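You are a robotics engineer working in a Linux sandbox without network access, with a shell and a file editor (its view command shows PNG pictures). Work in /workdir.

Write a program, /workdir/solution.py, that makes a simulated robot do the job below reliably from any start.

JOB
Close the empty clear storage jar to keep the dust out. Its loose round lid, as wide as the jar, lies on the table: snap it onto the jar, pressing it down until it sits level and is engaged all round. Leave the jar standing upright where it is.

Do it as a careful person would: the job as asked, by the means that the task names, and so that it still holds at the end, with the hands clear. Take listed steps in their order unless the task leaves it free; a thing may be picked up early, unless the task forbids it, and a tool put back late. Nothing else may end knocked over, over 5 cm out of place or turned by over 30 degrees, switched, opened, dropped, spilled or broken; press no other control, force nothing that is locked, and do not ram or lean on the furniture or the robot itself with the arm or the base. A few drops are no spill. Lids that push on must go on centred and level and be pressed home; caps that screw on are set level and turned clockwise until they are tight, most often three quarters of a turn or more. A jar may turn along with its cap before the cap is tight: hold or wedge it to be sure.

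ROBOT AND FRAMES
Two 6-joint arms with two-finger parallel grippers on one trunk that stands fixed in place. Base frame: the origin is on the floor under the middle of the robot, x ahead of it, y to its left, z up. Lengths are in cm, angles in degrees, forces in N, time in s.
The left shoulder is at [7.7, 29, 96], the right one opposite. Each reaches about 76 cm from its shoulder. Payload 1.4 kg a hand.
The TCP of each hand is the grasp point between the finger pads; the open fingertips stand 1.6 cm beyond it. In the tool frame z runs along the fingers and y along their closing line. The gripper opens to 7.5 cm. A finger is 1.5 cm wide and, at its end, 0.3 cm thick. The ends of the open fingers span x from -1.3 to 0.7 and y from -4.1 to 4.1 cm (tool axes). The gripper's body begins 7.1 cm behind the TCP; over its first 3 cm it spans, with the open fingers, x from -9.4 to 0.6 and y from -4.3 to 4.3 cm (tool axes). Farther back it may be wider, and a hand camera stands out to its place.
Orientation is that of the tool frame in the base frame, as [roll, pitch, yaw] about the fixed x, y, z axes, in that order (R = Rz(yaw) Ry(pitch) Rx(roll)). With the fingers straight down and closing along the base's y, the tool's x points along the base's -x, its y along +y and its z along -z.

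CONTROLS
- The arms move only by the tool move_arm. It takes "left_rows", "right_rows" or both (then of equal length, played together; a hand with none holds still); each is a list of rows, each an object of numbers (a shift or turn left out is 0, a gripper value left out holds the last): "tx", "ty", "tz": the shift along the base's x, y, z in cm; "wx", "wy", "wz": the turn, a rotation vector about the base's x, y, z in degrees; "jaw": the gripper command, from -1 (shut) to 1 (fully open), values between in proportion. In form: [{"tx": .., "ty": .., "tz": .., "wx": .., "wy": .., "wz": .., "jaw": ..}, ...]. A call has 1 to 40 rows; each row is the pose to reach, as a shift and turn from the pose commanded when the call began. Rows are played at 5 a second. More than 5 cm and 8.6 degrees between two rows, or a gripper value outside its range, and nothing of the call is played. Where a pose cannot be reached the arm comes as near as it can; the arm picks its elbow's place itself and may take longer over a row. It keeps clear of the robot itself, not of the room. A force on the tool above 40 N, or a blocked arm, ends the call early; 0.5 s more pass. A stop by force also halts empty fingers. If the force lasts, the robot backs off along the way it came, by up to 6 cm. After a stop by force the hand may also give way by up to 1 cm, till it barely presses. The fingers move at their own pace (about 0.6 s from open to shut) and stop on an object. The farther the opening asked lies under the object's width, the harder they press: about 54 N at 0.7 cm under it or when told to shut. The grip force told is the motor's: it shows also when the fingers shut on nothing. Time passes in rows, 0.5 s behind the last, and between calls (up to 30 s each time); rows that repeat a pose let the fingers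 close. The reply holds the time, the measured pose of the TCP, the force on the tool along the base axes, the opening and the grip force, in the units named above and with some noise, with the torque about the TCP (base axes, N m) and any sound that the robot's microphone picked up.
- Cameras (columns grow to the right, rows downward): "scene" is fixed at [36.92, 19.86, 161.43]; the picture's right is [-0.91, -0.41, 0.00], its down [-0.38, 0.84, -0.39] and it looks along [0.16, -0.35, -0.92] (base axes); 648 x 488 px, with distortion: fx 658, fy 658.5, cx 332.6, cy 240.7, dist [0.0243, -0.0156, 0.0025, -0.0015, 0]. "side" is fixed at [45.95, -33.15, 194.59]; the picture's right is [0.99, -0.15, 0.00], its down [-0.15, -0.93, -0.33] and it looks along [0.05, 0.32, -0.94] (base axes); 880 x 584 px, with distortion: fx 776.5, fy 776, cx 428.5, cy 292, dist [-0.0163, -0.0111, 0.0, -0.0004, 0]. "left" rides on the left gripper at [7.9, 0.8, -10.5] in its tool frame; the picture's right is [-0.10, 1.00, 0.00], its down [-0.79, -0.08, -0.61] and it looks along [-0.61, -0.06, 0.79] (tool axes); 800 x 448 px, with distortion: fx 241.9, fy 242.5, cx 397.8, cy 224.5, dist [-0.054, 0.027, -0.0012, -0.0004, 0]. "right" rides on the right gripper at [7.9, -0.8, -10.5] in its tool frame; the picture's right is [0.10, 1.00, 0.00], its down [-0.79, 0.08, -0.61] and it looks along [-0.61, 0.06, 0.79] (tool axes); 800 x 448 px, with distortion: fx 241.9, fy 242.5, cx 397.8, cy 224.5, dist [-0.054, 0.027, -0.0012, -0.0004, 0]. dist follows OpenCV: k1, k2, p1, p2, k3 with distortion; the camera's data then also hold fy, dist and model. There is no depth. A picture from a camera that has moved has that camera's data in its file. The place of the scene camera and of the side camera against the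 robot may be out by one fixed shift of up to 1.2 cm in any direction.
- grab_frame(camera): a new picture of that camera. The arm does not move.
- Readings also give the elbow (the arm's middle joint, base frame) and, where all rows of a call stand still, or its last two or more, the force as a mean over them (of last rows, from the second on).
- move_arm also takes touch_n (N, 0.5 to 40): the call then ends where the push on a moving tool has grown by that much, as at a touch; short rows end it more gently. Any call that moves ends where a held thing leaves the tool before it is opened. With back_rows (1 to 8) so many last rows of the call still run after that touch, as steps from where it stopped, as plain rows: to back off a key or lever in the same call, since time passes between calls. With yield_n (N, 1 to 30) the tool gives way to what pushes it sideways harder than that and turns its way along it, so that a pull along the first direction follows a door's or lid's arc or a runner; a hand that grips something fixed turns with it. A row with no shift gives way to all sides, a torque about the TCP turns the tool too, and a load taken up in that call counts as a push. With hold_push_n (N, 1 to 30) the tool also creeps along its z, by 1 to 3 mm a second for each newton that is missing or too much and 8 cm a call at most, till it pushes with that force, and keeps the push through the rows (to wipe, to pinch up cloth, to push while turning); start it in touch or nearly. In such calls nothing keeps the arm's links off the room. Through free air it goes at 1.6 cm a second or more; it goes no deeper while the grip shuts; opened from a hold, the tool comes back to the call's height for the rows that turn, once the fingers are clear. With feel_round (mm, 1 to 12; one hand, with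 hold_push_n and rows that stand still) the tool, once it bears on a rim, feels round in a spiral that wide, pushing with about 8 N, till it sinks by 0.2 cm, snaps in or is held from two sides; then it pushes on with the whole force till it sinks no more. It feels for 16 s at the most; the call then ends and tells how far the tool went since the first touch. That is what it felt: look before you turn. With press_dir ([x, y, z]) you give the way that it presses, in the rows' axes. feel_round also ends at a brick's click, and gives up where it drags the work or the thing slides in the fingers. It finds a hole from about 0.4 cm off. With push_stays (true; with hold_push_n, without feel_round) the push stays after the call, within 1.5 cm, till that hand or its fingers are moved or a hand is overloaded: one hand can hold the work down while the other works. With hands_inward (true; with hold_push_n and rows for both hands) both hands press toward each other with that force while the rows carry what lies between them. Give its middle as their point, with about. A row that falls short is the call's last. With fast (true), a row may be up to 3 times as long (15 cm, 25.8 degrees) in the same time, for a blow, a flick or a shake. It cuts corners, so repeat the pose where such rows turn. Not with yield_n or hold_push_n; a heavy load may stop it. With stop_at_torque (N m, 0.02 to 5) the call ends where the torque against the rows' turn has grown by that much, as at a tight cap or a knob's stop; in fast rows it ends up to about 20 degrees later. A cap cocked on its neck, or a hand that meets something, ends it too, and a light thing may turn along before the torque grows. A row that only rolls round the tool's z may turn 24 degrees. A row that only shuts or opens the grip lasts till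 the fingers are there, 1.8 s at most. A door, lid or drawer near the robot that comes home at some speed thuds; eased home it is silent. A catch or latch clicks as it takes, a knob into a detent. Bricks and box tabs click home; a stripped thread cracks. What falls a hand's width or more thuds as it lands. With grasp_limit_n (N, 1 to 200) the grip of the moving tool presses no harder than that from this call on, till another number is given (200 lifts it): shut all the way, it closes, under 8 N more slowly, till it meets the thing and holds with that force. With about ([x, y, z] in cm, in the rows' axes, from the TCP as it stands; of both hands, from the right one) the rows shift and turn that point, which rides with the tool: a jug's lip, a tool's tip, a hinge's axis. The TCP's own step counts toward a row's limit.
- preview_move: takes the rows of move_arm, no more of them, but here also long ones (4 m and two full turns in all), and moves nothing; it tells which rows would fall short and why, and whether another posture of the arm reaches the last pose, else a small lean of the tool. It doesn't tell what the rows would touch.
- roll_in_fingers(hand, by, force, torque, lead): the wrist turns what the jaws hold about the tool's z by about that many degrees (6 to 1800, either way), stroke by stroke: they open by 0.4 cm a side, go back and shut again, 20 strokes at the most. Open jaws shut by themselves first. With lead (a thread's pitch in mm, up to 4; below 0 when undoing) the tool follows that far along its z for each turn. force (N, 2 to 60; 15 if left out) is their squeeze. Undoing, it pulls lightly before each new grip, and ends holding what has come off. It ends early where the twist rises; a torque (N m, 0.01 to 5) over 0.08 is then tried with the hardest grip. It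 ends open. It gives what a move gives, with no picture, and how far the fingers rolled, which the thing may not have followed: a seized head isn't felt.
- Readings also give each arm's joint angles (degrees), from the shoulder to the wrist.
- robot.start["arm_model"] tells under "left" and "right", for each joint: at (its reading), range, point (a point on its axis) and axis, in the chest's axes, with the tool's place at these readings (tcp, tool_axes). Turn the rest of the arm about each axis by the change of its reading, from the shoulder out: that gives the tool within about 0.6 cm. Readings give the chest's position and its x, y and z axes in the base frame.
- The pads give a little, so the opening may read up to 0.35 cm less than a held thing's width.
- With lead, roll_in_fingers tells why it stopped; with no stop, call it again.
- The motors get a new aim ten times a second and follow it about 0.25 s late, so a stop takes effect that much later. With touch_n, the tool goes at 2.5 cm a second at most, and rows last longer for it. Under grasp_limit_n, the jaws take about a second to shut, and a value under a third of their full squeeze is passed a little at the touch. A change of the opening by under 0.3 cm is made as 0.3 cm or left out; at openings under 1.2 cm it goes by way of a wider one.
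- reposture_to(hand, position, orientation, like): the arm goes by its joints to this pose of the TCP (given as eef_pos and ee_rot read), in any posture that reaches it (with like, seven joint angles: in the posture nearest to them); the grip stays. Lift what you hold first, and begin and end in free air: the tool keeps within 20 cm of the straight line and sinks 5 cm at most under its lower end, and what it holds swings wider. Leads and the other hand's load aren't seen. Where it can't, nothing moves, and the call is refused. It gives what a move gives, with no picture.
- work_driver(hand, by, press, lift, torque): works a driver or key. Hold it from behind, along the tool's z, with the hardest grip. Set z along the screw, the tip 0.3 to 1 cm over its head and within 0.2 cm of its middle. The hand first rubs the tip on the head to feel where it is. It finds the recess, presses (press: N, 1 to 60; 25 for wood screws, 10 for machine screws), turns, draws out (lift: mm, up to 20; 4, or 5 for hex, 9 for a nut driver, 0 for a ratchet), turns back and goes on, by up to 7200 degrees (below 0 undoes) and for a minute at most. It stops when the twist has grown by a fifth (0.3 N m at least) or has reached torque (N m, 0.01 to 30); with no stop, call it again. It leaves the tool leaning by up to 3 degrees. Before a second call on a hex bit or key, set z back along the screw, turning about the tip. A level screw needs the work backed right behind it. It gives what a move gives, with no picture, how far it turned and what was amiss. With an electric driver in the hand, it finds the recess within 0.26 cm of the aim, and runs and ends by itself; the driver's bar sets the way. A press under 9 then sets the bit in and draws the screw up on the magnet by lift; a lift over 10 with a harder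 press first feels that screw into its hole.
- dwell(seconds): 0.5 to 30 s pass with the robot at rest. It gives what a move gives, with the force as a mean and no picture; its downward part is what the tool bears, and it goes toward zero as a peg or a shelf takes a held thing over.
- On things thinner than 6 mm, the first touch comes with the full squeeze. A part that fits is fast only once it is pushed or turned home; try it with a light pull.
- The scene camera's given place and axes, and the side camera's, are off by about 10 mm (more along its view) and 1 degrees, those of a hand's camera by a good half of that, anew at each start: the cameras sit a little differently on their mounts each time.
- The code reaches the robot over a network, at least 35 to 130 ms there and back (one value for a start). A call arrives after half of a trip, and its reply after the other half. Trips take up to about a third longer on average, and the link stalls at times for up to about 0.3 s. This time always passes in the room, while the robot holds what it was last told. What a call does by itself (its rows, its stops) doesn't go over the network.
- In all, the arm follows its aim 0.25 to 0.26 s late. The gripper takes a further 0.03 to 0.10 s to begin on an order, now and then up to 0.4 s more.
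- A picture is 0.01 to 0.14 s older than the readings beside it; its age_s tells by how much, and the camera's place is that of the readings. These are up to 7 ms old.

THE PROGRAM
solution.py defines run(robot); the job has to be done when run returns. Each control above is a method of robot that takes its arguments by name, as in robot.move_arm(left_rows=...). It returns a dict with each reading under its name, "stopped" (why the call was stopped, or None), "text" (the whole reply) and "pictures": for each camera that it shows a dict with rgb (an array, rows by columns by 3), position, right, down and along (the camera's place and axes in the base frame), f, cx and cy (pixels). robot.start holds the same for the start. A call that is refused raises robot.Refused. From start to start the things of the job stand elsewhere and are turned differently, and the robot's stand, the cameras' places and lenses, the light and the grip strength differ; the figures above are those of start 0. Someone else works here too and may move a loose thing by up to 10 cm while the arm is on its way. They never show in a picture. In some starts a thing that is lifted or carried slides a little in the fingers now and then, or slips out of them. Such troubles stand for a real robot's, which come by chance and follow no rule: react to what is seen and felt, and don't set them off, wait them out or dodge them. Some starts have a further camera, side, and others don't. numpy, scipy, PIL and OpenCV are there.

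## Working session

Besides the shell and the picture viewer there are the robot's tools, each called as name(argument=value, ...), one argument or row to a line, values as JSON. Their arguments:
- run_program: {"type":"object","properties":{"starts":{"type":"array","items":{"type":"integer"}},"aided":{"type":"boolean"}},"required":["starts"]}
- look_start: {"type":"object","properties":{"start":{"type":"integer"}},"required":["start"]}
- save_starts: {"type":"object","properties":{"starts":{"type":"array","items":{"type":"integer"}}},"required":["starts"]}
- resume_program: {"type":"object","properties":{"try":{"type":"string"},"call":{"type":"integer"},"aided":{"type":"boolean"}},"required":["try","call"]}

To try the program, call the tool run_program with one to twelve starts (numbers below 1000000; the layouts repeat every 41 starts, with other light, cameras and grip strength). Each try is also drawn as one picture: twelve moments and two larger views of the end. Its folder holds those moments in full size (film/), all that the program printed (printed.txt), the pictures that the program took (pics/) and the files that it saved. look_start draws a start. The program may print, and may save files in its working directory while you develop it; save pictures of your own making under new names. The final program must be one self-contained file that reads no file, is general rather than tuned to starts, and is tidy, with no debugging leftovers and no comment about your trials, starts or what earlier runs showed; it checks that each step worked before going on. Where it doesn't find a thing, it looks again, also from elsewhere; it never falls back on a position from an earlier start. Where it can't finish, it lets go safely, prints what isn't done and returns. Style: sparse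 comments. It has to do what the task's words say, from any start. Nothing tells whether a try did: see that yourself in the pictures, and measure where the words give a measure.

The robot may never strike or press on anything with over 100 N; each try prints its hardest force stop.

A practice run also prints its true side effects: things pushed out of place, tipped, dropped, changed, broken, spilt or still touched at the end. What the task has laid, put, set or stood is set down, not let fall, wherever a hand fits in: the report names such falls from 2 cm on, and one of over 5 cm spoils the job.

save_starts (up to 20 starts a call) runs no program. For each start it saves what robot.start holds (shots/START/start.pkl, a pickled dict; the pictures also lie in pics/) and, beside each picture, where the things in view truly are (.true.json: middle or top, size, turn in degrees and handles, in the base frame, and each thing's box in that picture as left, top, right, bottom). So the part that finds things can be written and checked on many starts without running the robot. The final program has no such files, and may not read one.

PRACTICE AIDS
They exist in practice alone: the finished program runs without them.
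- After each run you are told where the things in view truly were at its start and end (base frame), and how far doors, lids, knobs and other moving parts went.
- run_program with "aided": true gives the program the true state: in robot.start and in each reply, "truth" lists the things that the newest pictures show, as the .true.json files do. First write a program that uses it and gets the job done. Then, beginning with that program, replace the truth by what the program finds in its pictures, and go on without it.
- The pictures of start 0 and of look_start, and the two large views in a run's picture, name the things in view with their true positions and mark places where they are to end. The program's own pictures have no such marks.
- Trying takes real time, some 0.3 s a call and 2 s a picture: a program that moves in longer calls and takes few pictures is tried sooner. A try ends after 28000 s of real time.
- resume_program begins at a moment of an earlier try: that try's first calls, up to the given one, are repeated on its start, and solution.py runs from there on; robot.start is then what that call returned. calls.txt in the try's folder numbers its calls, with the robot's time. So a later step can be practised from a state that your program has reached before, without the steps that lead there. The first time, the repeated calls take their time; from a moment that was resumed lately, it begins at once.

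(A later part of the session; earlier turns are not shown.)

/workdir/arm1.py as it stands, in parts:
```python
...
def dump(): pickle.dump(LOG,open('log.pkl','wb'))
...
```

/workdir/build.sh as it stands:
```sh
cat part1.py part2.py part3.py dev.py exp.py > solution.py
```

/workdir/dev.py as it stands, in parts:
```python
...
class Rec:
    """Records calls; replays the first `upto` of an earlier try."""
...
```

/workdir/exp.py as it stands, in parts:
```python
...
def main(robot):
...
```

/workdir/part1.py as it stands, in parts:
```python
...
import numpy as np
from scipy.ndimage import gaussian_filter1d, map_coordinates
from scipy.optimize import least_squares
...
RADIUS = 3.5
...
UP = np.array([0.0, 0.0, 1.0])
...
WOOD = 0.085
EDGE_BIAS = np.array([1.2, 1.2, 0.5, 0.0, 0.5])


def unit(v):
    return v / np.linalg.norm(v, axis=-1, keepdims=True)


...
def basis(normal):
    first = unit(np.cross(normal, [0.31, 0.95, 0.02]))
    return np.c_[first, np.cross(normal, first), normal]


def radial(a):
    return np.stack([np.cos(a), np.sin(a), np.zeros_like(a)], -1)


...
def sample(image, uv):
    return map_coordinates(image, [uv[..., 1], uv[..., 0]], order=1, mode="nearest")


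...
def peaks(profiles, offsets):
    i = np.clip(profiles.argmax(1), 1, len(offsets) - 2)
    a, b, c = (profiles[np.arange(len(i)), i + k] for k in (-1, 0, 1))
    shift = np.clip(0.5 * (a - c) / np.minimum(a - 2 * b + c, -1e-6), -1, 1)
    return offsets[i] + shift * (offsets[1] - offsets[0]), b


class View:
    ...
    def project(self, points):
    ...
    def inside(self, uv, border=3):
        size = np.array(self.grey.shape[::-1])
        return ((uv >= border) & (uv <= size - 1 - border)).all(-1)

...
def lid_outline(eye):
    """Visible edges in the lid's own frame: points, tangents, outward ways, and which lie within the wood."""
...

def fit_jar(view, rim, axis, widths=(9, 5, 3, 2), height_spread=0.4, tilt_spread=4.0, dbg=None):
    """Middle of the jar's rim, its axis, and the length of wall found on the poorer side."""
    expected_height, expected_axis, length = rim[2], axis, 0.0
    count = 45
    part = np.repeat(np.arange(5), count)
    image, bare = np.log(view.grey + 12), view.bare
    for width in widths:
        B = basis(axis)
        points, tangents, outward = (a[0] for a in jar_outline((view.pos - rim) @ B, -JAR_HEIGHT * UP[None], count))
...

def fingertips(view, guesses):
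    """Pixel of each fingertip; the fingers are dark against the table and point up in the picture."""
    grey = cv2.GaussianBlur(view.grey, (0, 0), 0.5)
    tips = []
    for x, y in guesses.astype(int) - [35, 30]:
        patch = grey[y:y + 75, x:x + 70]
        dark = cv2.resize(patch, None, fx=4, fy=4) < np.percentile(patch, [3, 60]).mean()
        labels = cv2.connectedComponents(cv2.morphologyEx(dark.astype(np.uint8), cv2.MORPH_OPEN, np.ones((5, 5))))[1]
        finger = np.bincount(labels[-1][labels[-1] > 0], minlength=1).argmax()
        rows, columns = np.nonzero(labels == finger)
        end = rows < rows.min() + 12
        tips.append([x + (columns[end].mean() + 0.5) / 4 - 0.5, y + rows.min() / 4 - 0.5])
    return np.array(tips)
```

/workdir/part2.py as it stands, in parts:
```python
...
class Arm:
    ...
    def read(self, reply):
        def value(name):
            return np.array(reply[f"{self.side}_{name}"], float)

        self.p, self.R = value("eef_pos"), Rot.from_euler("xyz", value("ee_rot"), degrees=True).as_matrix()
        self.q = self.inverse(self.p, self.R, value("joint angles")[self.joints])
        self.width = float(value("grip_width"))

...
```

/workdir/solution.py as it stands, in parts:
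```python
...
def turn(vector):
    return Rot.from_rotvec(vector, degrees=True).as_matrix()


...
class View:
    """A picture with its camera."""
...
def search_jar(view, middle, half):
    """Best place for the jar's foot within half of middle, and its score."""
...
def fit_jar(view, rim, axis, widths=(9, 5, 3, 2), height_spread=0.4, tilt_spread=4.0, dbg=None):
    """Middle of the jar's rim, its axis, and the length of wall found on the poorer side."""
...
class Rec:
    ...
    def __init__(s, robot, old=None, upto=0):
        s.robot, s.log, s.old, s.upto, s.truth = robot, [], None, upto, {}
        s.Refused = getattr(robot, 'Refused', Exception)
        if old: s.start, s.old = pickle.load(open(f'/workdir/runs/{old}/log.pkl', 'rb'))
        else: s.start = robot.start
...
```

View /workdir/m.png

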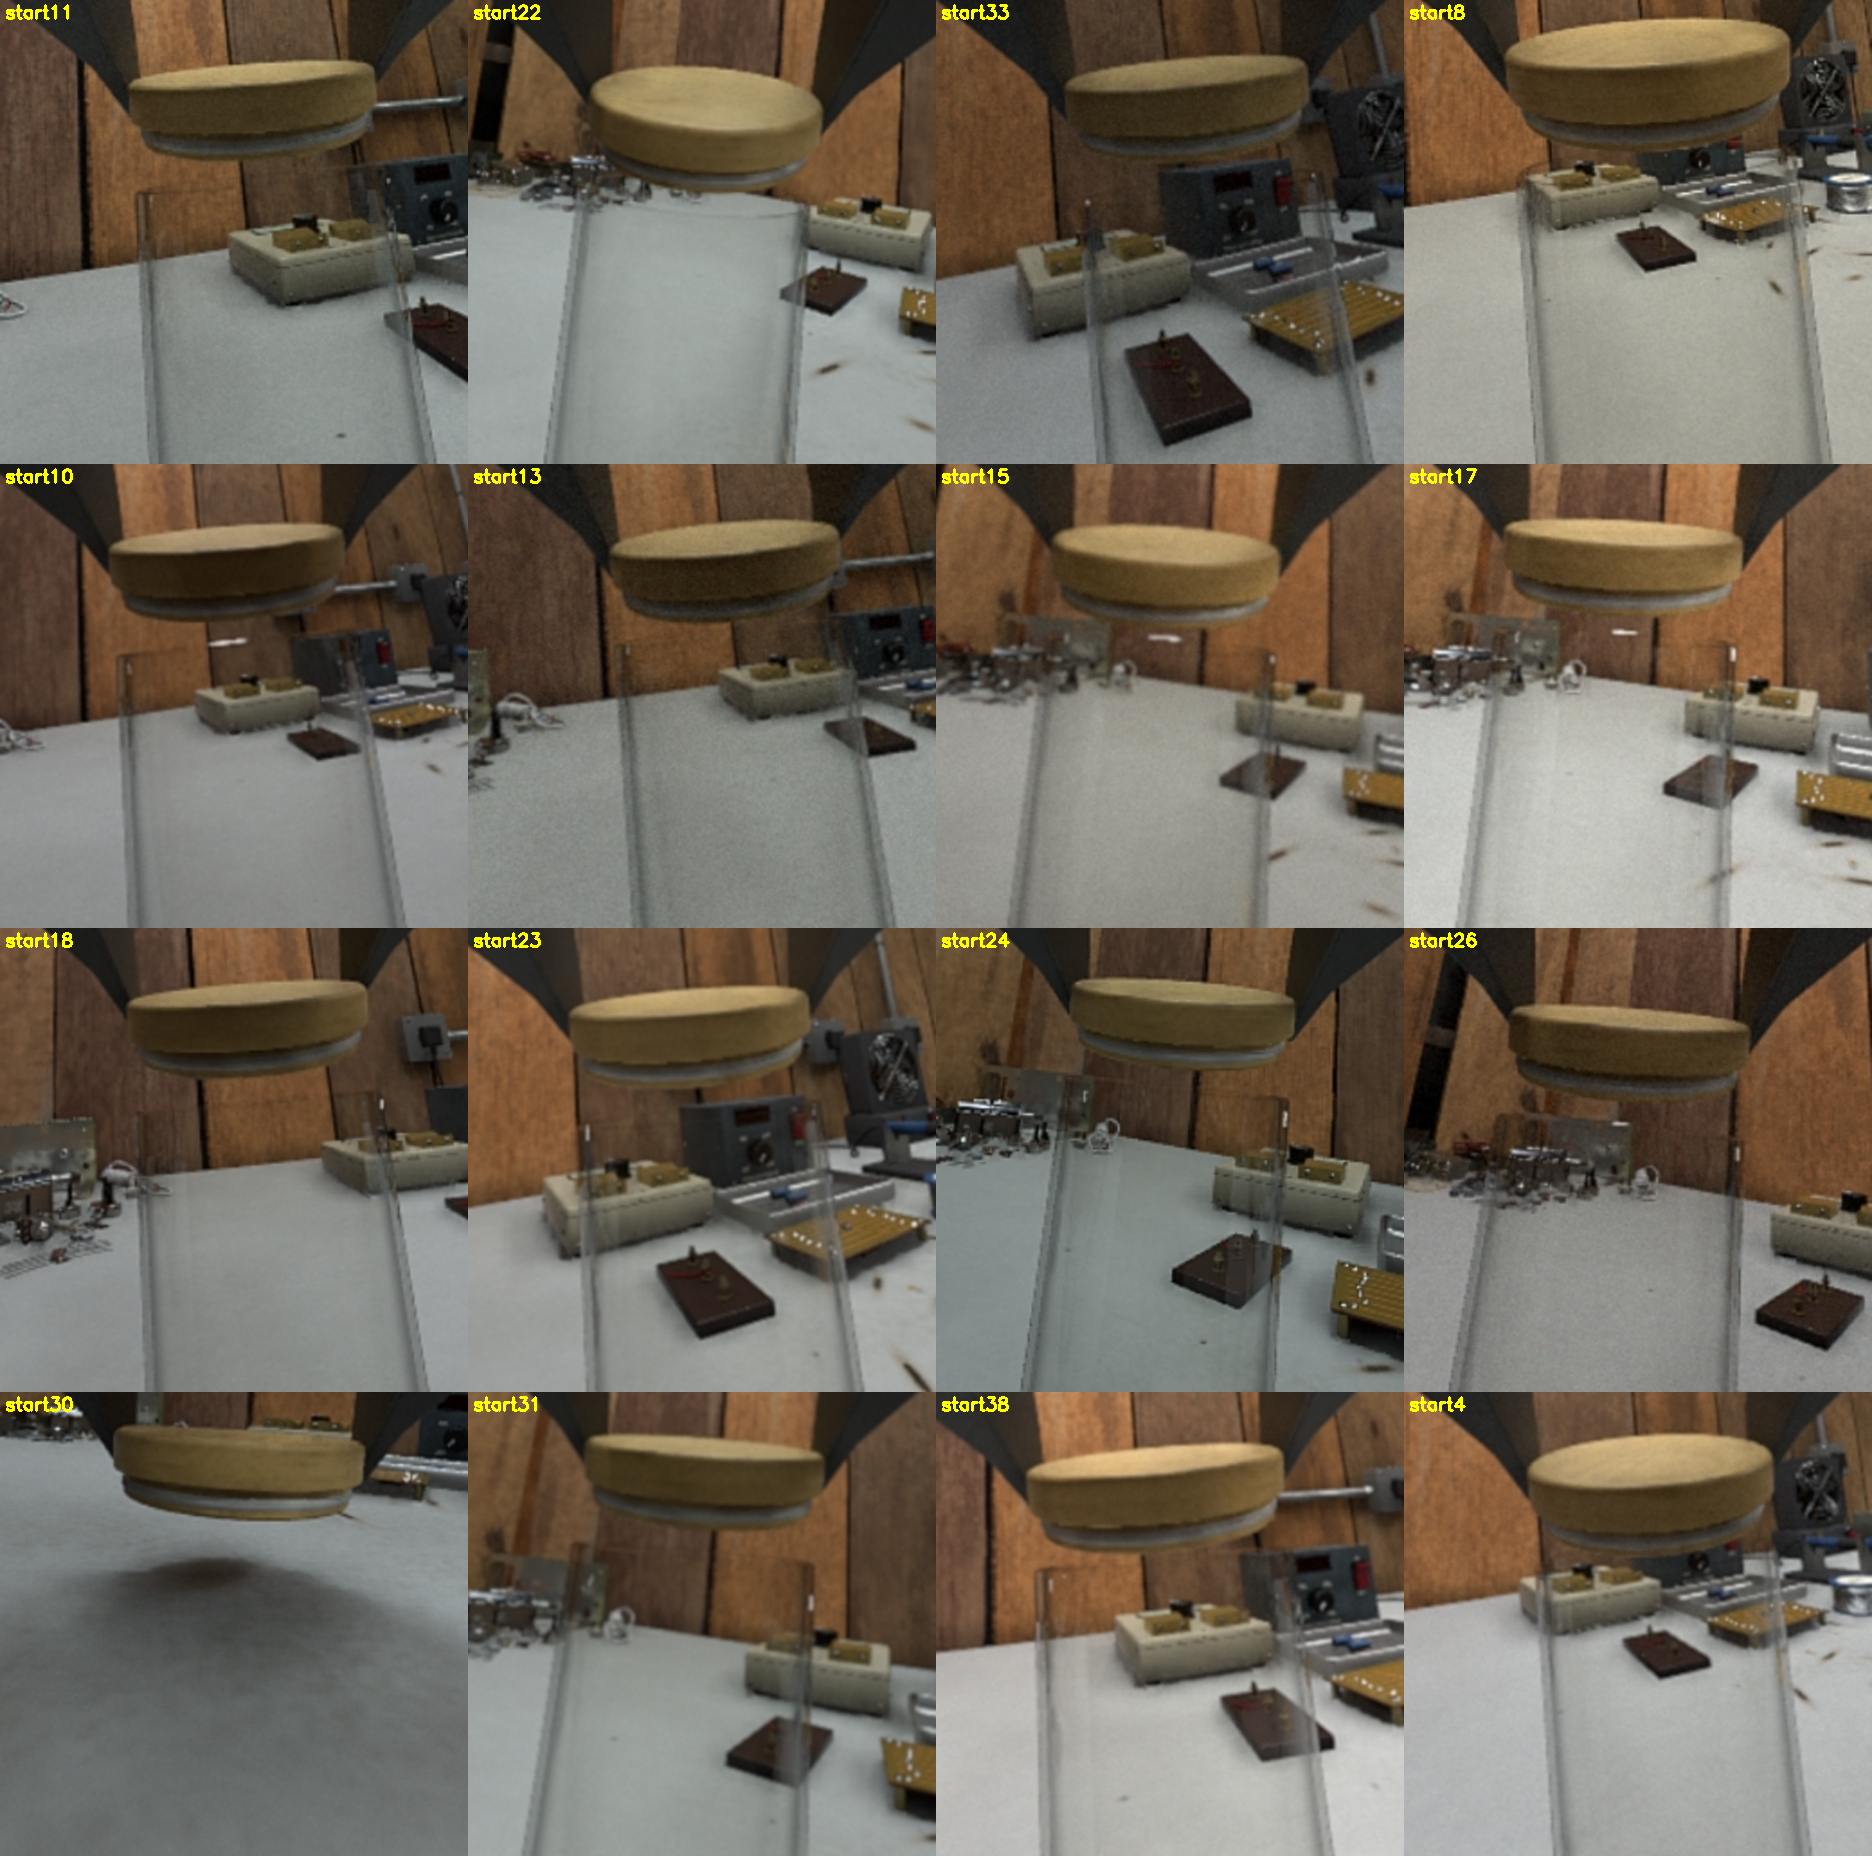

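```bash
cd /workdir && cat > dd.py <<'EOF'
import pickle,glob,numpy as np
import solution as S
def load(pat='runs/02[12]_*'):
    for f in sorted(glob.glob(pat+'/data.pkl')):
        D=pickle.load(open(f,'rb'))
        if not D: continue
        st,log=pickle.load(open(f.replace('data','log'),'rb'))
        for d in D: d['pic']=list(log[d['call']][2]['pictures'].values())[0]
        yield f[9:-9],D
def view(d):
    p=dict(d['pic']);p['position']=d['pos'];p['right'],p['down'],p['along']=d['axes'].T
    return S.View(p)
EOF
cat > d2.py <<'EOF'
from dd import *
import time
E=[]
for name,D in load():
    R=S.turn([0,0,-D[0]['yaw']]);out=name.ljust(8);rim=D[0]['prior'];e=[]
    for d in D[:5]:
        v=view(d)
        if d['tag']=='far':
            foot,sc=S.search_jar(v,rim-11.5*S.UP,12);rim=foot+11.5*S.UP;out+=' s%.2f %s'%(sc,R@(rim-d['rim']))
        r,ax,L=S.fit_jar(v,rim,S.UP,height_spread=0.25,tilt_spread=0.7)
        if L>1: rim=r
        out+=f" |{R@(r-d['rim'])} {L:.0f}";e.append(R@(r-d['rim']))
    print(out);E.append(e)
print(np.mean(E,0),np.std(E,0))
EOF
time python d2.py
```

```text
start11  s0.65 [-0.78  1.08  0.28] |[-0.12  1.18 -0.27] 0 |[ 0.27  0.28 -0.02] 9 |[ 0.08 -0.05 -0.23] 1 |[ 1.53  0.19 -0.11] 3 |[ 1.43  0.19 -0.15] 3
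start22  s0.65 [-0.33  0.25  0.06] |[-0.33  0.41 -0.29] 0 |[ 0.1   0.13 -0.13] 9 |[-0.04  0.06  0.11] 4 |[ 0.01 -0.01  0.18] 3 |[-0.05  0.01  0.16] 5
start33  s0.56 [-0.38  0.23  0.21] |[-0.1   0.1  -0.17] 0 |[0.28 0.11 0.03] 6 |[ 0.48  0.01 -0.45] 1 |[ 0.89  0.03 -0.37] 1 |[ 0.53 -0.02 -0.29] 2
start8   s0.70 [-1.    0.99  0.48] |[-0.25  0.79 -0.05] 0 |[-0.91  1.13  0.39] 0 |[-0.9   1.19  0.17] 0 |[-0.93  1.24  0.11] 0 |[-0.91  1.2   0.18] 0
start10  s0.73 [-0.91  0.67  0.34] |[ 1.07  0.69 -0.63] 10 |[ 0.31  0.29 -0.2 ] 10 |[ 1.29  0.21 -0.28] 1 |[ 1.88  0.25 -0.28] 1 |[ 1.72  0.21 -0.27] 0
start13  s0.76 [-0.62 -0.1   0.25] |[-0.02  0.04 -0.1 ] 0 |[ 0.38 -0.11 -0.06] 10 |[ 0.14 -0.06 -0.14] 3 |[ 0.19 -0.06 -0.22] 4 |[ 0.09 -0.07 -0.09] 4
start15  s0.73 [-0.65  0.05  0.16] |[ 0.97 -0.03 -0.58] 9 |[ 0.36  0.01 -0.25] 8 |[-0.02  0.04 -0.42] 2 |[ 0.02  0.04 -0.36] 3 |[ 0.03  0.04 -0.46] 2
start17  s0.61 [-0.77 -0.1   0.05] |[-0.53 -0.39 -0.07] 0 |[ 0.22 -0.07 -0.06] 8 |[-0.   -0.   -0.43] 2 |[ 0.03  0.03 -0.35] 4 |[ 0.   -0.04 -0.43] 3
start18  s0.78 [-0.99  0.39  0.19] |[-0.35  0.5  -0.13] 0 |[ 0.31  0.1  -0.12] 10 |[ 0.06 -0.01 -0.38] 5 |[ 0.01 -0.05 -0.35] 5 |[-0.03 -0.04 -0.35] 5
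start23  s0.58 [-0.44  0.5   0.24] |[-0.19  0.31 -0.11] 0 |[0.2  0.15 0.01] 7 |[ 0.07 -0.   -0.08] 2 |[ 0.01  0.07 -0.1 ] 3 |[ 0.1  -0.07 -0.04] 3
start24  s0.67 [-0.49 -0.35  0.07] |[-0.33 -0.52 -0.02] 0 |[ 0.33 -0.17 -0.1 ] 9 |[ 0.1  -0.03 -0.46] 3 |[-0.03  0.02 -0.47] 3 |[ 0.06  0.03 -0.43] 4
start26  s0.80 [-0.24  0.17 -0.03] |[ 0.97  0.22 -0.41] 10 |[ 0.32  0.1  -0.07] 7 |[ 0.11  0.02 -0.42] 4 |[-0.02  0.02 -0.33] 4 |[ 0.1   0.02 -0.37] 4
start31  s0.65 [-0.3  0.3 -0.1] |[-0.11  0.16 -0.16] 0 |[ 0.3   0.09 -0.13] 4 |[ 0.19  0.01 -0.07] 3 |[ 0.17  0.04 -0.05] 2 |[ 0.18 -0.01 -0.05] 3
start38  s0.68 [-0.23 -0.59  0.23] |[-0.41 -0.73  0.11] 1 |[ 0.32 -0.19 -0.1 ] 7 |[ 0.01  0.   -0.36] 3 |[ 0.    0.1  -0.28] 3 |[ 0.04  0.05 -0.35] 3
start4   s0.70 [-0.69  0.38  0.31] |[-0.7   0.07  0.15] 0 |[ 0.18  0.12 -0.06] 9 |[ 0.16 -0.07 -0.52] 4 |[-0.04  0.01 -0.6 ] 4 |[ 0.04 -0.04 -0.61] 5
[[-0.03  0.19 -0.18]
 [ 0.2   0.13 -0.06]
 [ 0.11  0.09 -0.26]
 [ 0.25  0.13 -0.24]
 [ 0.22  0.1  -0.24]] [[0.54 0.49 0.22]
 [0.31 0.3  0.14]
 [0.42 0.3  0.21]
 [0.67 0.31 0.2 ]
 [0.6  0.31 0.22]]
real	0m9.078s
user	0m8.943s
sys	0m0.316s
```

```bash
cd /workdir && cat > d3.py <<'EOF'
from dd import *
import cv2,sys
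rows=[]
for tagi in (1,4):
  ims=[]
  for name,D in load():
    d=D[tagi];v=view(d);rim=d['rim'];e=v.pos-rim
    f=np.arctan2(e[1],e[0]);sp=np.arccos(3.5/np.hypot(*e[:2]))
    for s in (1,-1):
        o=S.radial(np.array(f+s*sp));r=np.linspace(2.6,4.1,60)[::s];h=np.linspace(0.8,-10,330)
        P=rim+o*r[None,:,None]+S.UP*h[:,None,None];uv=v.project(P).astype(np.float32)
        im=cv2.remap(v.rgb/v.table*190,uv,None,cv2.INTER_LINEAR);im=np.clip((im-30)*1.4,0,255).astype(np.uint8)[...,::-1].copy()
        c=np.abs(r-3.5).argmin();im[:8,c]=(0,0,255);im[-8:,c]=(0,0,255);im[24,:6]=(0,0,255);ims.append(im)
    ims.append(np.zeros((330,5,3),np.uint8))
  rows.append(np.hstack(ims))
cv2.imwrite('m.png',np.vstack(rows))
EOF
python d3.py
```

```text
(no output)
```

View /workdir/m.png

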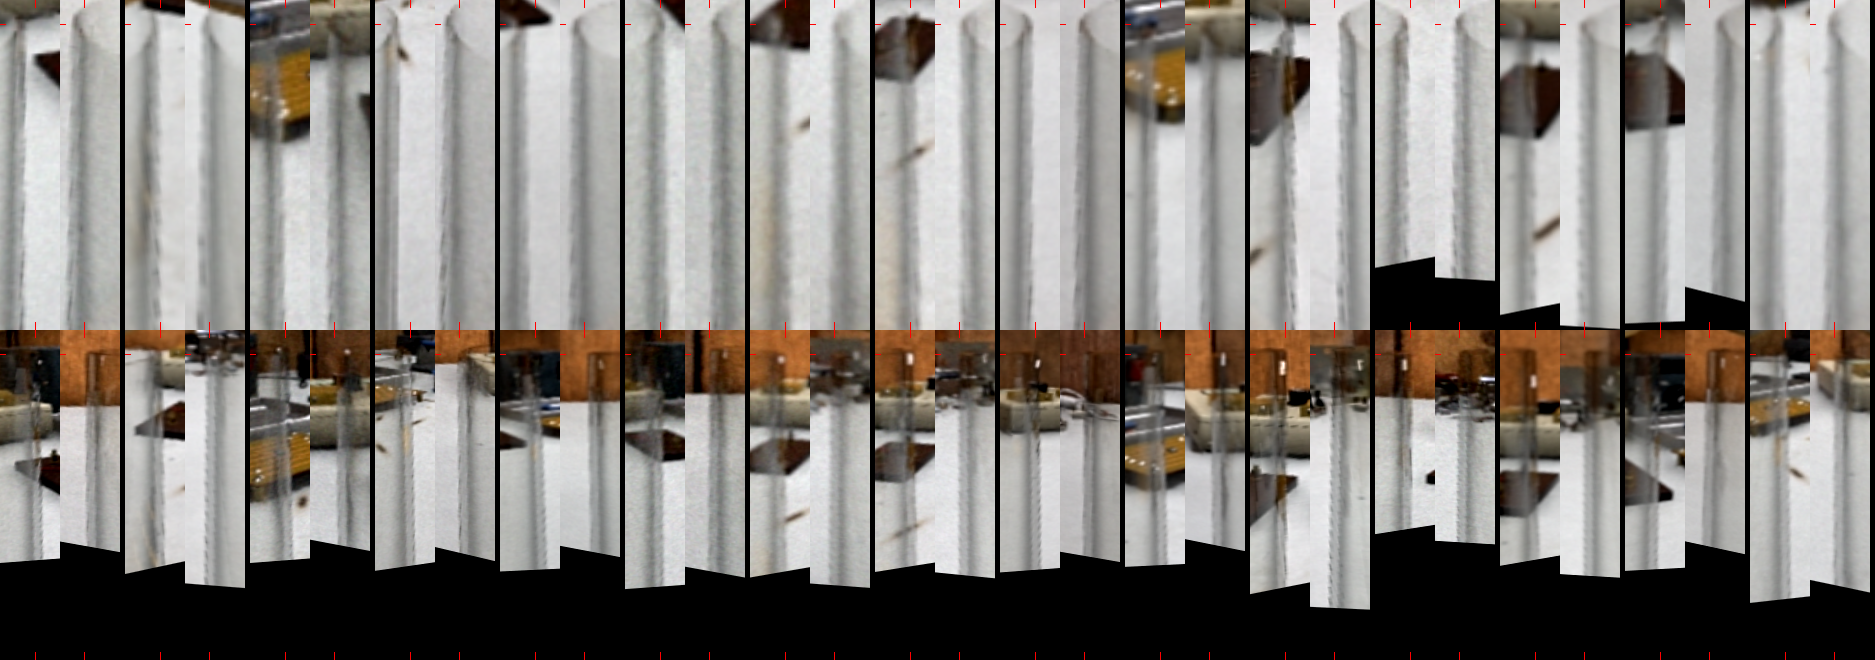

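```bash
cd /workdir && python - <<'EOF'
p=open('part1.py').read()
old=p[p.index("def fit_jar("):p.index("def fingertips(")]
new='''def wall_edge(view, rim, side, reach):
    """Rays along one side of the jar, where the glass darkens the table behind it."""
    eye = view.pos - rim
    out = radial(np.arctan2(eye[1], eye[0]) + side * np.arccos(RADIUS / np.hypot(*eye[:2])))
    heights, offsets = np.arange(-10.5, -0.5, 0.1), np.arange(-reach - 0.7, reach + 0.7, 0.025)
    uv = view.project(rim + heights[:, None, None] * UP + (RADIUS + offsets)[:, None] * out)
    shade = gaussian_filter(np.log(sample(view.grey, uv) + 12), (1.5, 1.5))
    clear = minimum_filter1d((sample(view.bare, uv) > 0.9) & view.inside(uv), 25, origin=-5)
    inner, outer, beyond = (np.roll(shade, -k, 1) for k in (-5, 5, 15))
    evidence = clear * np.clip(np.minimum(outer - inner, 0.15) - np.abs(beyond - outer), -0.05, 1)
    rows, middle = np.arange(len(heights)), np.arange(28, len(offsets) - 28)
    shears = np.round(np.linspace(-1, 1, 9)[:, None] * (heights + 5.5) * 1.3).astype(int)
    sums = np.array([evidence[rows[:, None], middle + shear[:, None]].sum(0) for shear in shears])
    slant, place = np.unravel_index(sums.argmax(), sums.shape)
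    line = middle[place] + shears[slant]
    near = np.arange(-5, 6)
    rise = gaussian_filter1d(shade, 1.0, order=1)[rows[:, None], line[:, None] + near]
    good = evidence[rows, line] > 0.03
    at = offsets[line] + 0.025 * peaks(rise, near)[0]
    return unit(eye * -1 + heights[:, None] * UP + (RADIUS + at)[:, None] * out)[good]


def fit_jar(view, rim, reach):
    """Middle of the jar's rim at the given height, and the length of wall found on the poorer side."""
    sides = [wall_edge(view, rim, side, reach) for side in (-1, 1)]
    if min(map(len, sides)) < 5:
        return rim, 0.0
    rays = np.concatenate(sides)

    def errors(x):
        across = unit(np.cross(rays, [x[2], x[3], 1]))
        return np.r_[(np.abs(across @ (rim + [x[0], x[1], 0] - view.pos)) - RADIUS - WALL_BIAS) / WALL_SPREAD, np.degrees(x[2:]) / 0.7]

    x = least_squares(errors, np.zeros(4), loss="soft_l1").x
    good = np.abs(errors(x)[:-2]) < 0.06 / WALL_SPREAD
    return rim + [x[0], x[1], 0], 0.1 * min(good[:len(sides[0])].sum(), good[len(sides[0]):].sum())


'''
p=p.replace(old,new).replace("EDGE_BIAS = np.array([1.2, 1.2, 0.5, 0.0, 0.5])\n","WALL_BIAS, WALL_SPREAD = 0.0, 0.1\n").replace("from scipy.ndimage import gaussian_filter1d, map_coordinates","from scipy.ndimage import gaussian_filter, gaussian_filter1d, map_coordinates, minimum_filter1d")
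open('part1.py','w').write(p)
EOF
sh build.sh
cat > d2.py <<'EOF'
from dd import *
import sys
S.WALL_BIAS,S.WALL_SPREAD=map(float,sys.argv[1:3])
E=[]
for name,D in load():
    R=S.turn([0,0,-D[0]['yaw']]);out=name.ljust(8);rim=D[0]['prior']+0.1*S.UP;e=[];z=rim[2]
    for d,reach in zip(D[:5],(1,1.5,1,.6,.6)):
        v=view(d)
        if d['tag']=='far':
            foot,sc=S.search_jar(v,rim-11.5*S.UP,12);rim=foot+11.5*S.UP
        r,L=S.fit_jar(v,rim,reach)
        if L>0.5: rim=r
        out+=f" |{(R@(r-d['rim']))[:2]} {L:.1f}";e.append(R@(r-d['rim']))
    if len(sys.argv)<4: print(out)
    E.append(e)
print(np.mean(E,0)[:,0],np.std(E,0)[:,0],np.std(E,0)[:,1])
EOF
time python d2.py 0 .1
```

```text
start11  |[0.11 0.98] 8.6 |[-0.14  0.3 ] 9.2 |[-0.16 -0.05] 0.9 |[-0.06 -0.07] 1.8 |[-0.21 -0.09] 1.9
start22  |[-0.06  0.22] 6.6 |[-0.25  0.1 ] 9.3 |[-0.34  0.03] 3.5 |[-0.18 -0.01] 2.5 |[-0.28 -0.02] 3.4
start33  |[0.09 0.27] 5.1 |[-0.14  0.13] 6.5 |[-0.93 -0.21] 0.9 |[-0.01 -0.08] 1.9 |[-0.14 -0.08] 1.7
start8   |[-0.08  0.91] 5.9 |[-0.22  0.32] 9.2 |[-0.16 -0.01] 4.3 |[-0.18 -0.03] 4.6 |[-0.17 -0.01] 4.7
start10  |[0.1  0.67] 9.0 |[-0.14  0.3 ] 10.0 |[-0.19 -0.04] 3.8 |[-0.19 -0.15] 3.9 |[-0.16 -0.14] 3.9
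start13  |[ 0.3 -0.1] 7.6 |[-0.02 -0.09] 10.0 |[-0.09 -0.04] 3.8 |[-0.03 -0.02] 4.4 |[-0.12 -0.04] 3.9
start15  |[ 0.15 -0.06] 8.3 |[-0.14 -0.03] 8.5 |[-0.22  0.03] 1.9 |[-0.22  0.01] 2.8 |[-0.26 -0.01] 2.6
start17  |[-0.03 -0.13] 5.9 |[-0.2  -0.09] 8.1 |[-0.21 -0.02] 2.3 |[-0.24 -0.03] 3.2 |[-0.26 -0.08] 3.0
start18  |[-0.08  0.3 ] 6.9 |[-0.13  0.12] 10.0 |[-0.16  0.01] 4.0 |[-0.21 -0.04] 4.1 |[-0.25 -0.04] 4.1
start23  |[0.37 0.51] 5.9 |[-0.23  0.15] 6.8 |[-0.08 -0.01] 2.4 |[-0.15  0.03] 3.2 |[-0.12 -0.07] 2.6
start24  |[-0.26 -0.35] 4.9 |[-0.15 -0.18] 8.0 |[-0.15 -0.04] 2.3 |[-0.3   0.01] 2.7 |[-0.32 -0.05] 2.8
start26  |[-0.01  0.19] 8.7 |[-0.12  0.08] 6.6 |[-0.09  0.  ] 3.7 |[-0.22  0.  ] 3.8 |[-0.11 -0.  ] 3.8
start31  |[0.07 0.33] 5.5 |[-0.11  0.08] 4.6 |[-0.11 -0.03] 1.5 |[-0.12  0.02] 1.8 |[-0.12 -0.03] 1.8
start38  |[ 0.12 -0.52] 6.3 |[-0.07 -0.19] 7.0 |[-0.15 -0.01] 1.9 |[-0.17  0.07] 2.4 |[-0.14  0.03] 2.5
start4   |[0.08 0.29] 9.2 |[-0.15  0.13] 10.0 |[-0.07 -0.04] 4.5 |[-0.24  0.04] 4.6 |[-0.16 -0.03] 4.7
[ 0.06 -0.15 -0.21 -0.17 -0.19] [0.15 0.06 0.2  0.08 0.07] [0.41 0.16 0.05 0.05 0.04]
real	0m6.991s
user	0m6.844s
sys	0m0.360s
```

```bash
cd /workdir && sed -i 's/^WALL_BIAS, WALL_SPREAD = 0.0, 0.1/WALL_BIAS, WALL_SPREAD = 0.045, 0.1/' part1.py && sh build.sh && for s in .05 .1 .2; do python d2.py .045 $s q; done; cut -c1-160 runs/022_start30/notes.txt | head -12; grep -h "held \[" runs/02[12]_*/notes.txt | grep -v " T " | awk '{print $NF}' | sort -n | head -12 | xargs;  grep -h "see_lid" runs/02[12]_*/notes.txt | awk '{print $NF}' | sort -n | head -12 | xargs; grep "held \[" runs/022_start{31,4,38}/notes.txt | grep -v " T "
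```

```text
[ 0.53  0.14 -0.01  0.03  0.03] [0.22 0.07 0.22 0.08 0.05] [0.4  0.15 0.07 0.05 0.04]
[ 0.4   0.08  0.01 -0.   -0.01] [0.15 0.06 0.07 0.08 0.06] [0.41 0.15 0.04 0.06 0.05]
[ 0.31  0.02 -0.04 -0.01 -0.02] [0.12 0.07 0.2  0.08 0.06] [0.41 0.16 0.07 0.07 0.06]
[0] survey [58.46 -5.18 75.78] [54.5  13.75 74.  ]
[0] routes [(0, 'right', None), (0, 'left', None)]
[3] calibrate right [ 0.03 -0.73  0.89] 1.71
[3] see_lid right [60.38 -3.28 76.49] [-0.06 -0.07  1.  ] 0.88
[3] jar from lid [54.3  14.85 73.43] 0.64 [54.5  13.75 74.  ]
[5] see_lid right [59.29 -4.66 76.72] [-0.    0.01  1.  ] 0.94
[7] see_lid right [59.32 -4.54 76.77] [-0. -0.  1.] 0.87
[9] see_lid right [59.24 -4.55 76.78] [-0.01 -0.    1.  ] 0.87
[12] at grasp [-0.2   0.08 -0.16] lean 47.00 skew [ 2.44  5.11 -0.76]
[13] width 6.86
[15] held [-0.16  0.02  0.07] [-0.67 -0.01 -0.74] 0.40
[15] Traceback (most recent call last):
0.40 0.46 0.53 0.57 0.57 0.58 0.58 0.58 0.59 0.60 0.60 0.60
0.74 0.77 0.77 0.77 0.77 0.78 0.78 0.78 0.78 0.79 0.80 0.80
runs/022_start31/notes.txt:[13] held [-0.15  0.02  0.44] [-0.73  0.   -0.68] 0.83
runs/022_start31/notes.txt:[15] held [-0.07  0.02  0.32] [-0.73 -0.   -0.68] 0.85
runs/022_start31/notes.txt:[17] held [-0.05  0.02  0.3 ] [-0.73 -0.   -0.68] 0.86
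runs/022_start31/notes.txt:[19] held [0.02 0.   0.28] [-0.72 -0.01 -0.7 ] 0.73
runs/022_start31/notes.txt:[24] held [0.01 0.01 0.31] [-0.72 -0.   -0.7 ] 0.74
runs/022_start31/notes.txt:[26] held [0.01 0.01 0.31] [-0.72 -0.   -0.7 ] 0.72
runs/022_start4/notes.txt:[14] held [0.05 0.04 0.35] [-0.58  0.   -0.81] 0.83
runs/022_start4/notes.txt:[32] held [-0.01 -0.03  0.34] [-0.65 -0.   -0.76] 0.72
runs/022_start4/notes.txt:[34] held [ 0.07 -0.04  0.17] [-0.65 -0.   -0.76] 0.77
runs/022_start4/notes.txt:[36] held [ 0.05 -0.04  0.22] [-0.64  0.   -0.77] 0.75
runs/022_start4/notes.txt:[38] held [ 0.12 -0.    0.05] [-0.66  0.   -0.75] 0.82
runs/022_start4/notes.txt:[43] held [ 0.04 -0.04  0.17] [-0.65  0.   -0.76] 0.75
runs/022_start4/notes.txt:[47] held [ 0.03 -0.05  0.18] [-0.65 -0.   -0.76] 0.80
runs/022_start38/notes.txt:[14] held [0.17 0.02 0.61] [-0.67 -0.01 -0.74] 0.86
runs/022_start38/notes.txt:[33] held [-0.03 -0.02  0.24] [-0.72  0.   -0.69] 0.75
runs/022_start38/notes.txt:[35] held [-0.08 -0.04  0.27] [-0.73  0.   -0.68] 0.88
runs/022_start38/notes.txt:[37] held [-0.03 -0.02  0.2 ] [-0.73  0.01 -0.68] 0.88
runs/022_start38/notes.txt:[39] held [-0.05 -0.03  0.24] [-0.73  0.01 -0.69] 0.85
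runs/022_start38/notes.txt:[44] held [-0.05 -0.03  0.24] [-0.73  0.   -0.69] 0.82
runs/022_start38/notes.txt:[48] held [-0.03 -0.03  0.21] [-0.73  0.   -0.69] 0.81
```

```bash
cd /workdir && cat > d4.py <<'EOF'
from dd import *
import cv2,types,sys
def draw(v,top,n,half=(90,50),Z=5):
    B=S.basis(n);P,T,O,inner=S.lid_outline((v.pos-top)@B);uv=v.project(top+P@B.T);c=v.project(top-0.6*n)
    im=cv2.getRectSubPix(v.rgb.astype(np.uint8)[...,::-1].copy(),(2*half[0],2*half[1]),tuple(map(float,c)))
    im=cv2.resize(im,None,fx=Z,fy=Z,interpolation=cv2.INTER_CUBIC)
    for p,i in zip(uv,inner): cv2.circle(im,tuple(((p-c+half)*Z).astype(int)),1,(255,0,0) if i else (0,0,255),-1)
    return im[::-1,::-1].copy()
if __name__=='__main__':
    ims=[];old=S.fit_lid
    def spy(v,*a,**k):
        r=old(v,*a,**k);spy.last=v,r;return r
    S.fit_lid=spy
    S.REC=S.Rec(types.SimpleNamespace(),'022_start30',15)
    try:S.main(S.REC)
    except Exception as e: print(e)
    v,r=spy.last;print(r,(v.pos-r[0])@r[1]);ims.append(draw(v,*r[:2]))
    for name,D in load():
        if name in('start31','start26'):
            d=[d for d in D if d['tag']=='shut'][0];v=view(d);r=old(v,d['rim']+1.2*S.UP,S.UP);print(r[0]-d['rim'],r[2],v.pos[2]-r[0][2]);ims.append(draw(v,*r[:2]))
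        if name in('start13','start18','start24'):
            d=D[4];v=view(d);r=old(v,d['top'],d['normal']);print(r[2]);ims.append(draw(v,*r[:2]))
    cv2.imwrite('m.png',np.vstack([np.hstack(ims[i:i+2]) for i in range(0,6,2)]))
EOF
python d4.py; rm -f data.pkl
```

```text
the lid is not seen in the fingers
(array([57.98, -5.06, 79.96]), array([-0.07, -0.04,  1.  ]), np.float64(0.3988439306358382)) 1.5794837299484727
0.5664739884393064
0.7923076923076923
0.5977011494252874
[-0.94 -0.24  1.21] 0.6846153846153846 -0.11696126909295401
[-1.03 -1.01  1.17] 0.5740740740740741 -0.6782124659129352
```

View /workdir/m.png

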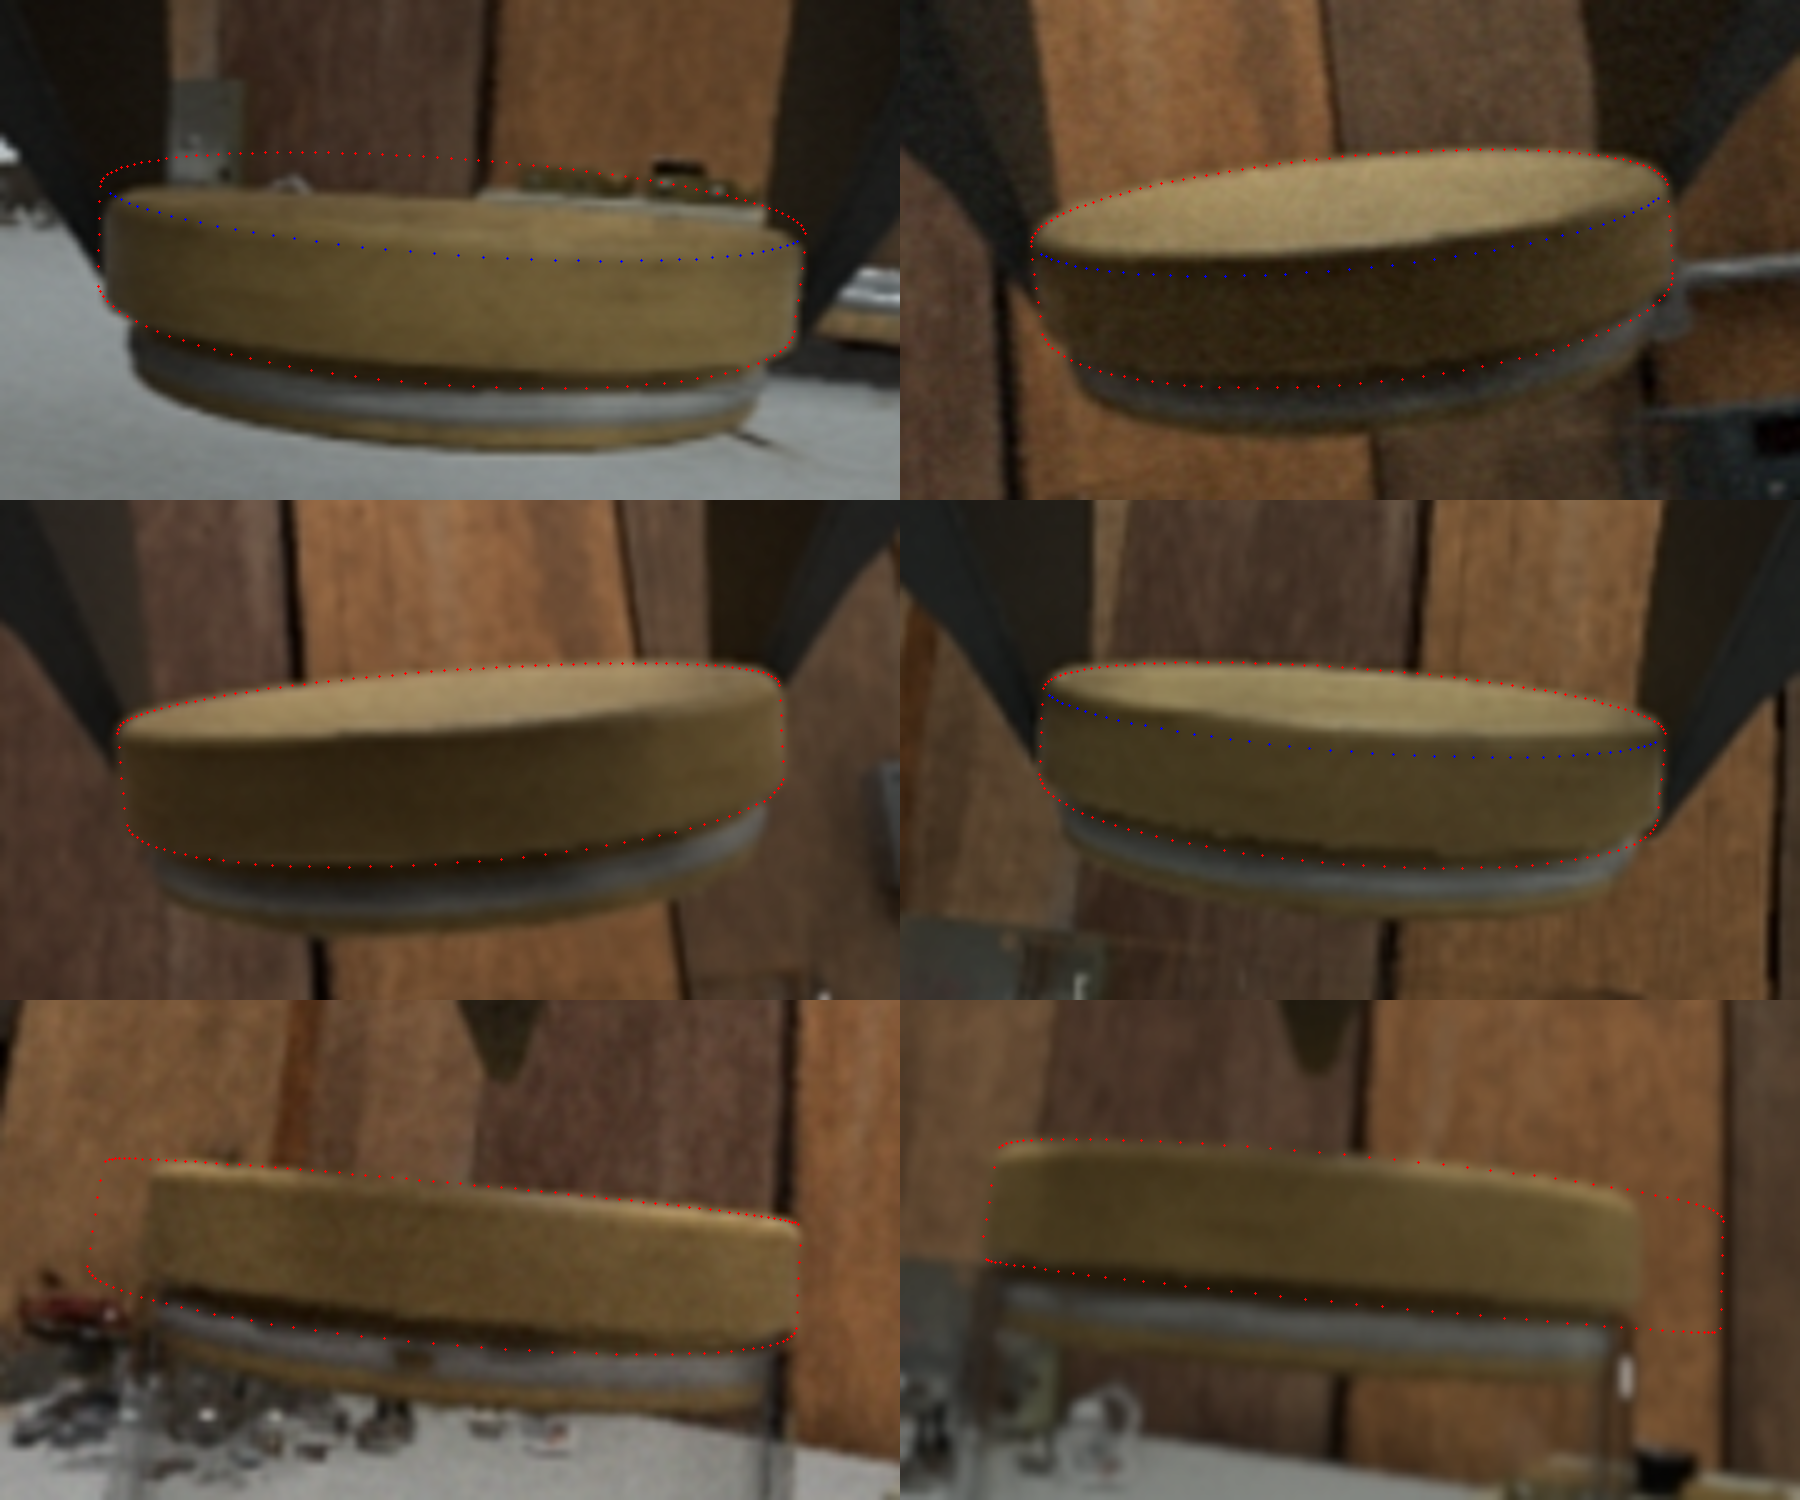

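```bash
cd /workdir && cat > d5.py <<'EOF'
# collects every hand-camera lid fit of logged runs into lids.pkl
import pickle,glob,types,importlib.util,sys,os,numpy as np,io,contextlib
out=[]
for run in sorted(glob.glob('runs/02[12]_*')):
    sp=importlib.util.spec_from_file_location('s',run+'/solution.py');S=importlib.util.module_from_spec(sp);sp.loader.exec_module(S)
    st,log=pickle.load(open(run+'/log.pkl','rb'));S.REC=S.Rec(types.SimpleNamespace(),run[5:],len(log))
    old=S.fit_lid;best={}
    def spy(v,top,n,*a,**k):
        r=old(v,top,n,*a,**k);i=len(S.REC.log)-1
        if i>=0 and not a and not k:
            best[i]=dict(run=run[9:],call=i,pic=list(log[i][2]['pictures'].values())[0],pos=v.pos.copy(),axes=v.axes.copy(),top0=top,n0=n,top=r[0],n=r[1],share=r[2],kind=sys._getframe(1).f_code.co_name,truth=S.REC.truth)
        return r
    S.fit_lid=spy
    try:
        with contextlib.redirect_stdout(io.StringIO()): S.main(S.REC)
    except Exception as e: print(run,repr(e))
    out+=best.values()
pickle.dump(out,open('lids.pkl','wb'));print(len(out))
EOF
time python d5.py; rm -f data.pkl
```

```text
runs/022_start30 Setback('the lid is not seen in the fingers')
229
real	0m59.703s
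user	0m56.891s
sys	0m3.245s
```

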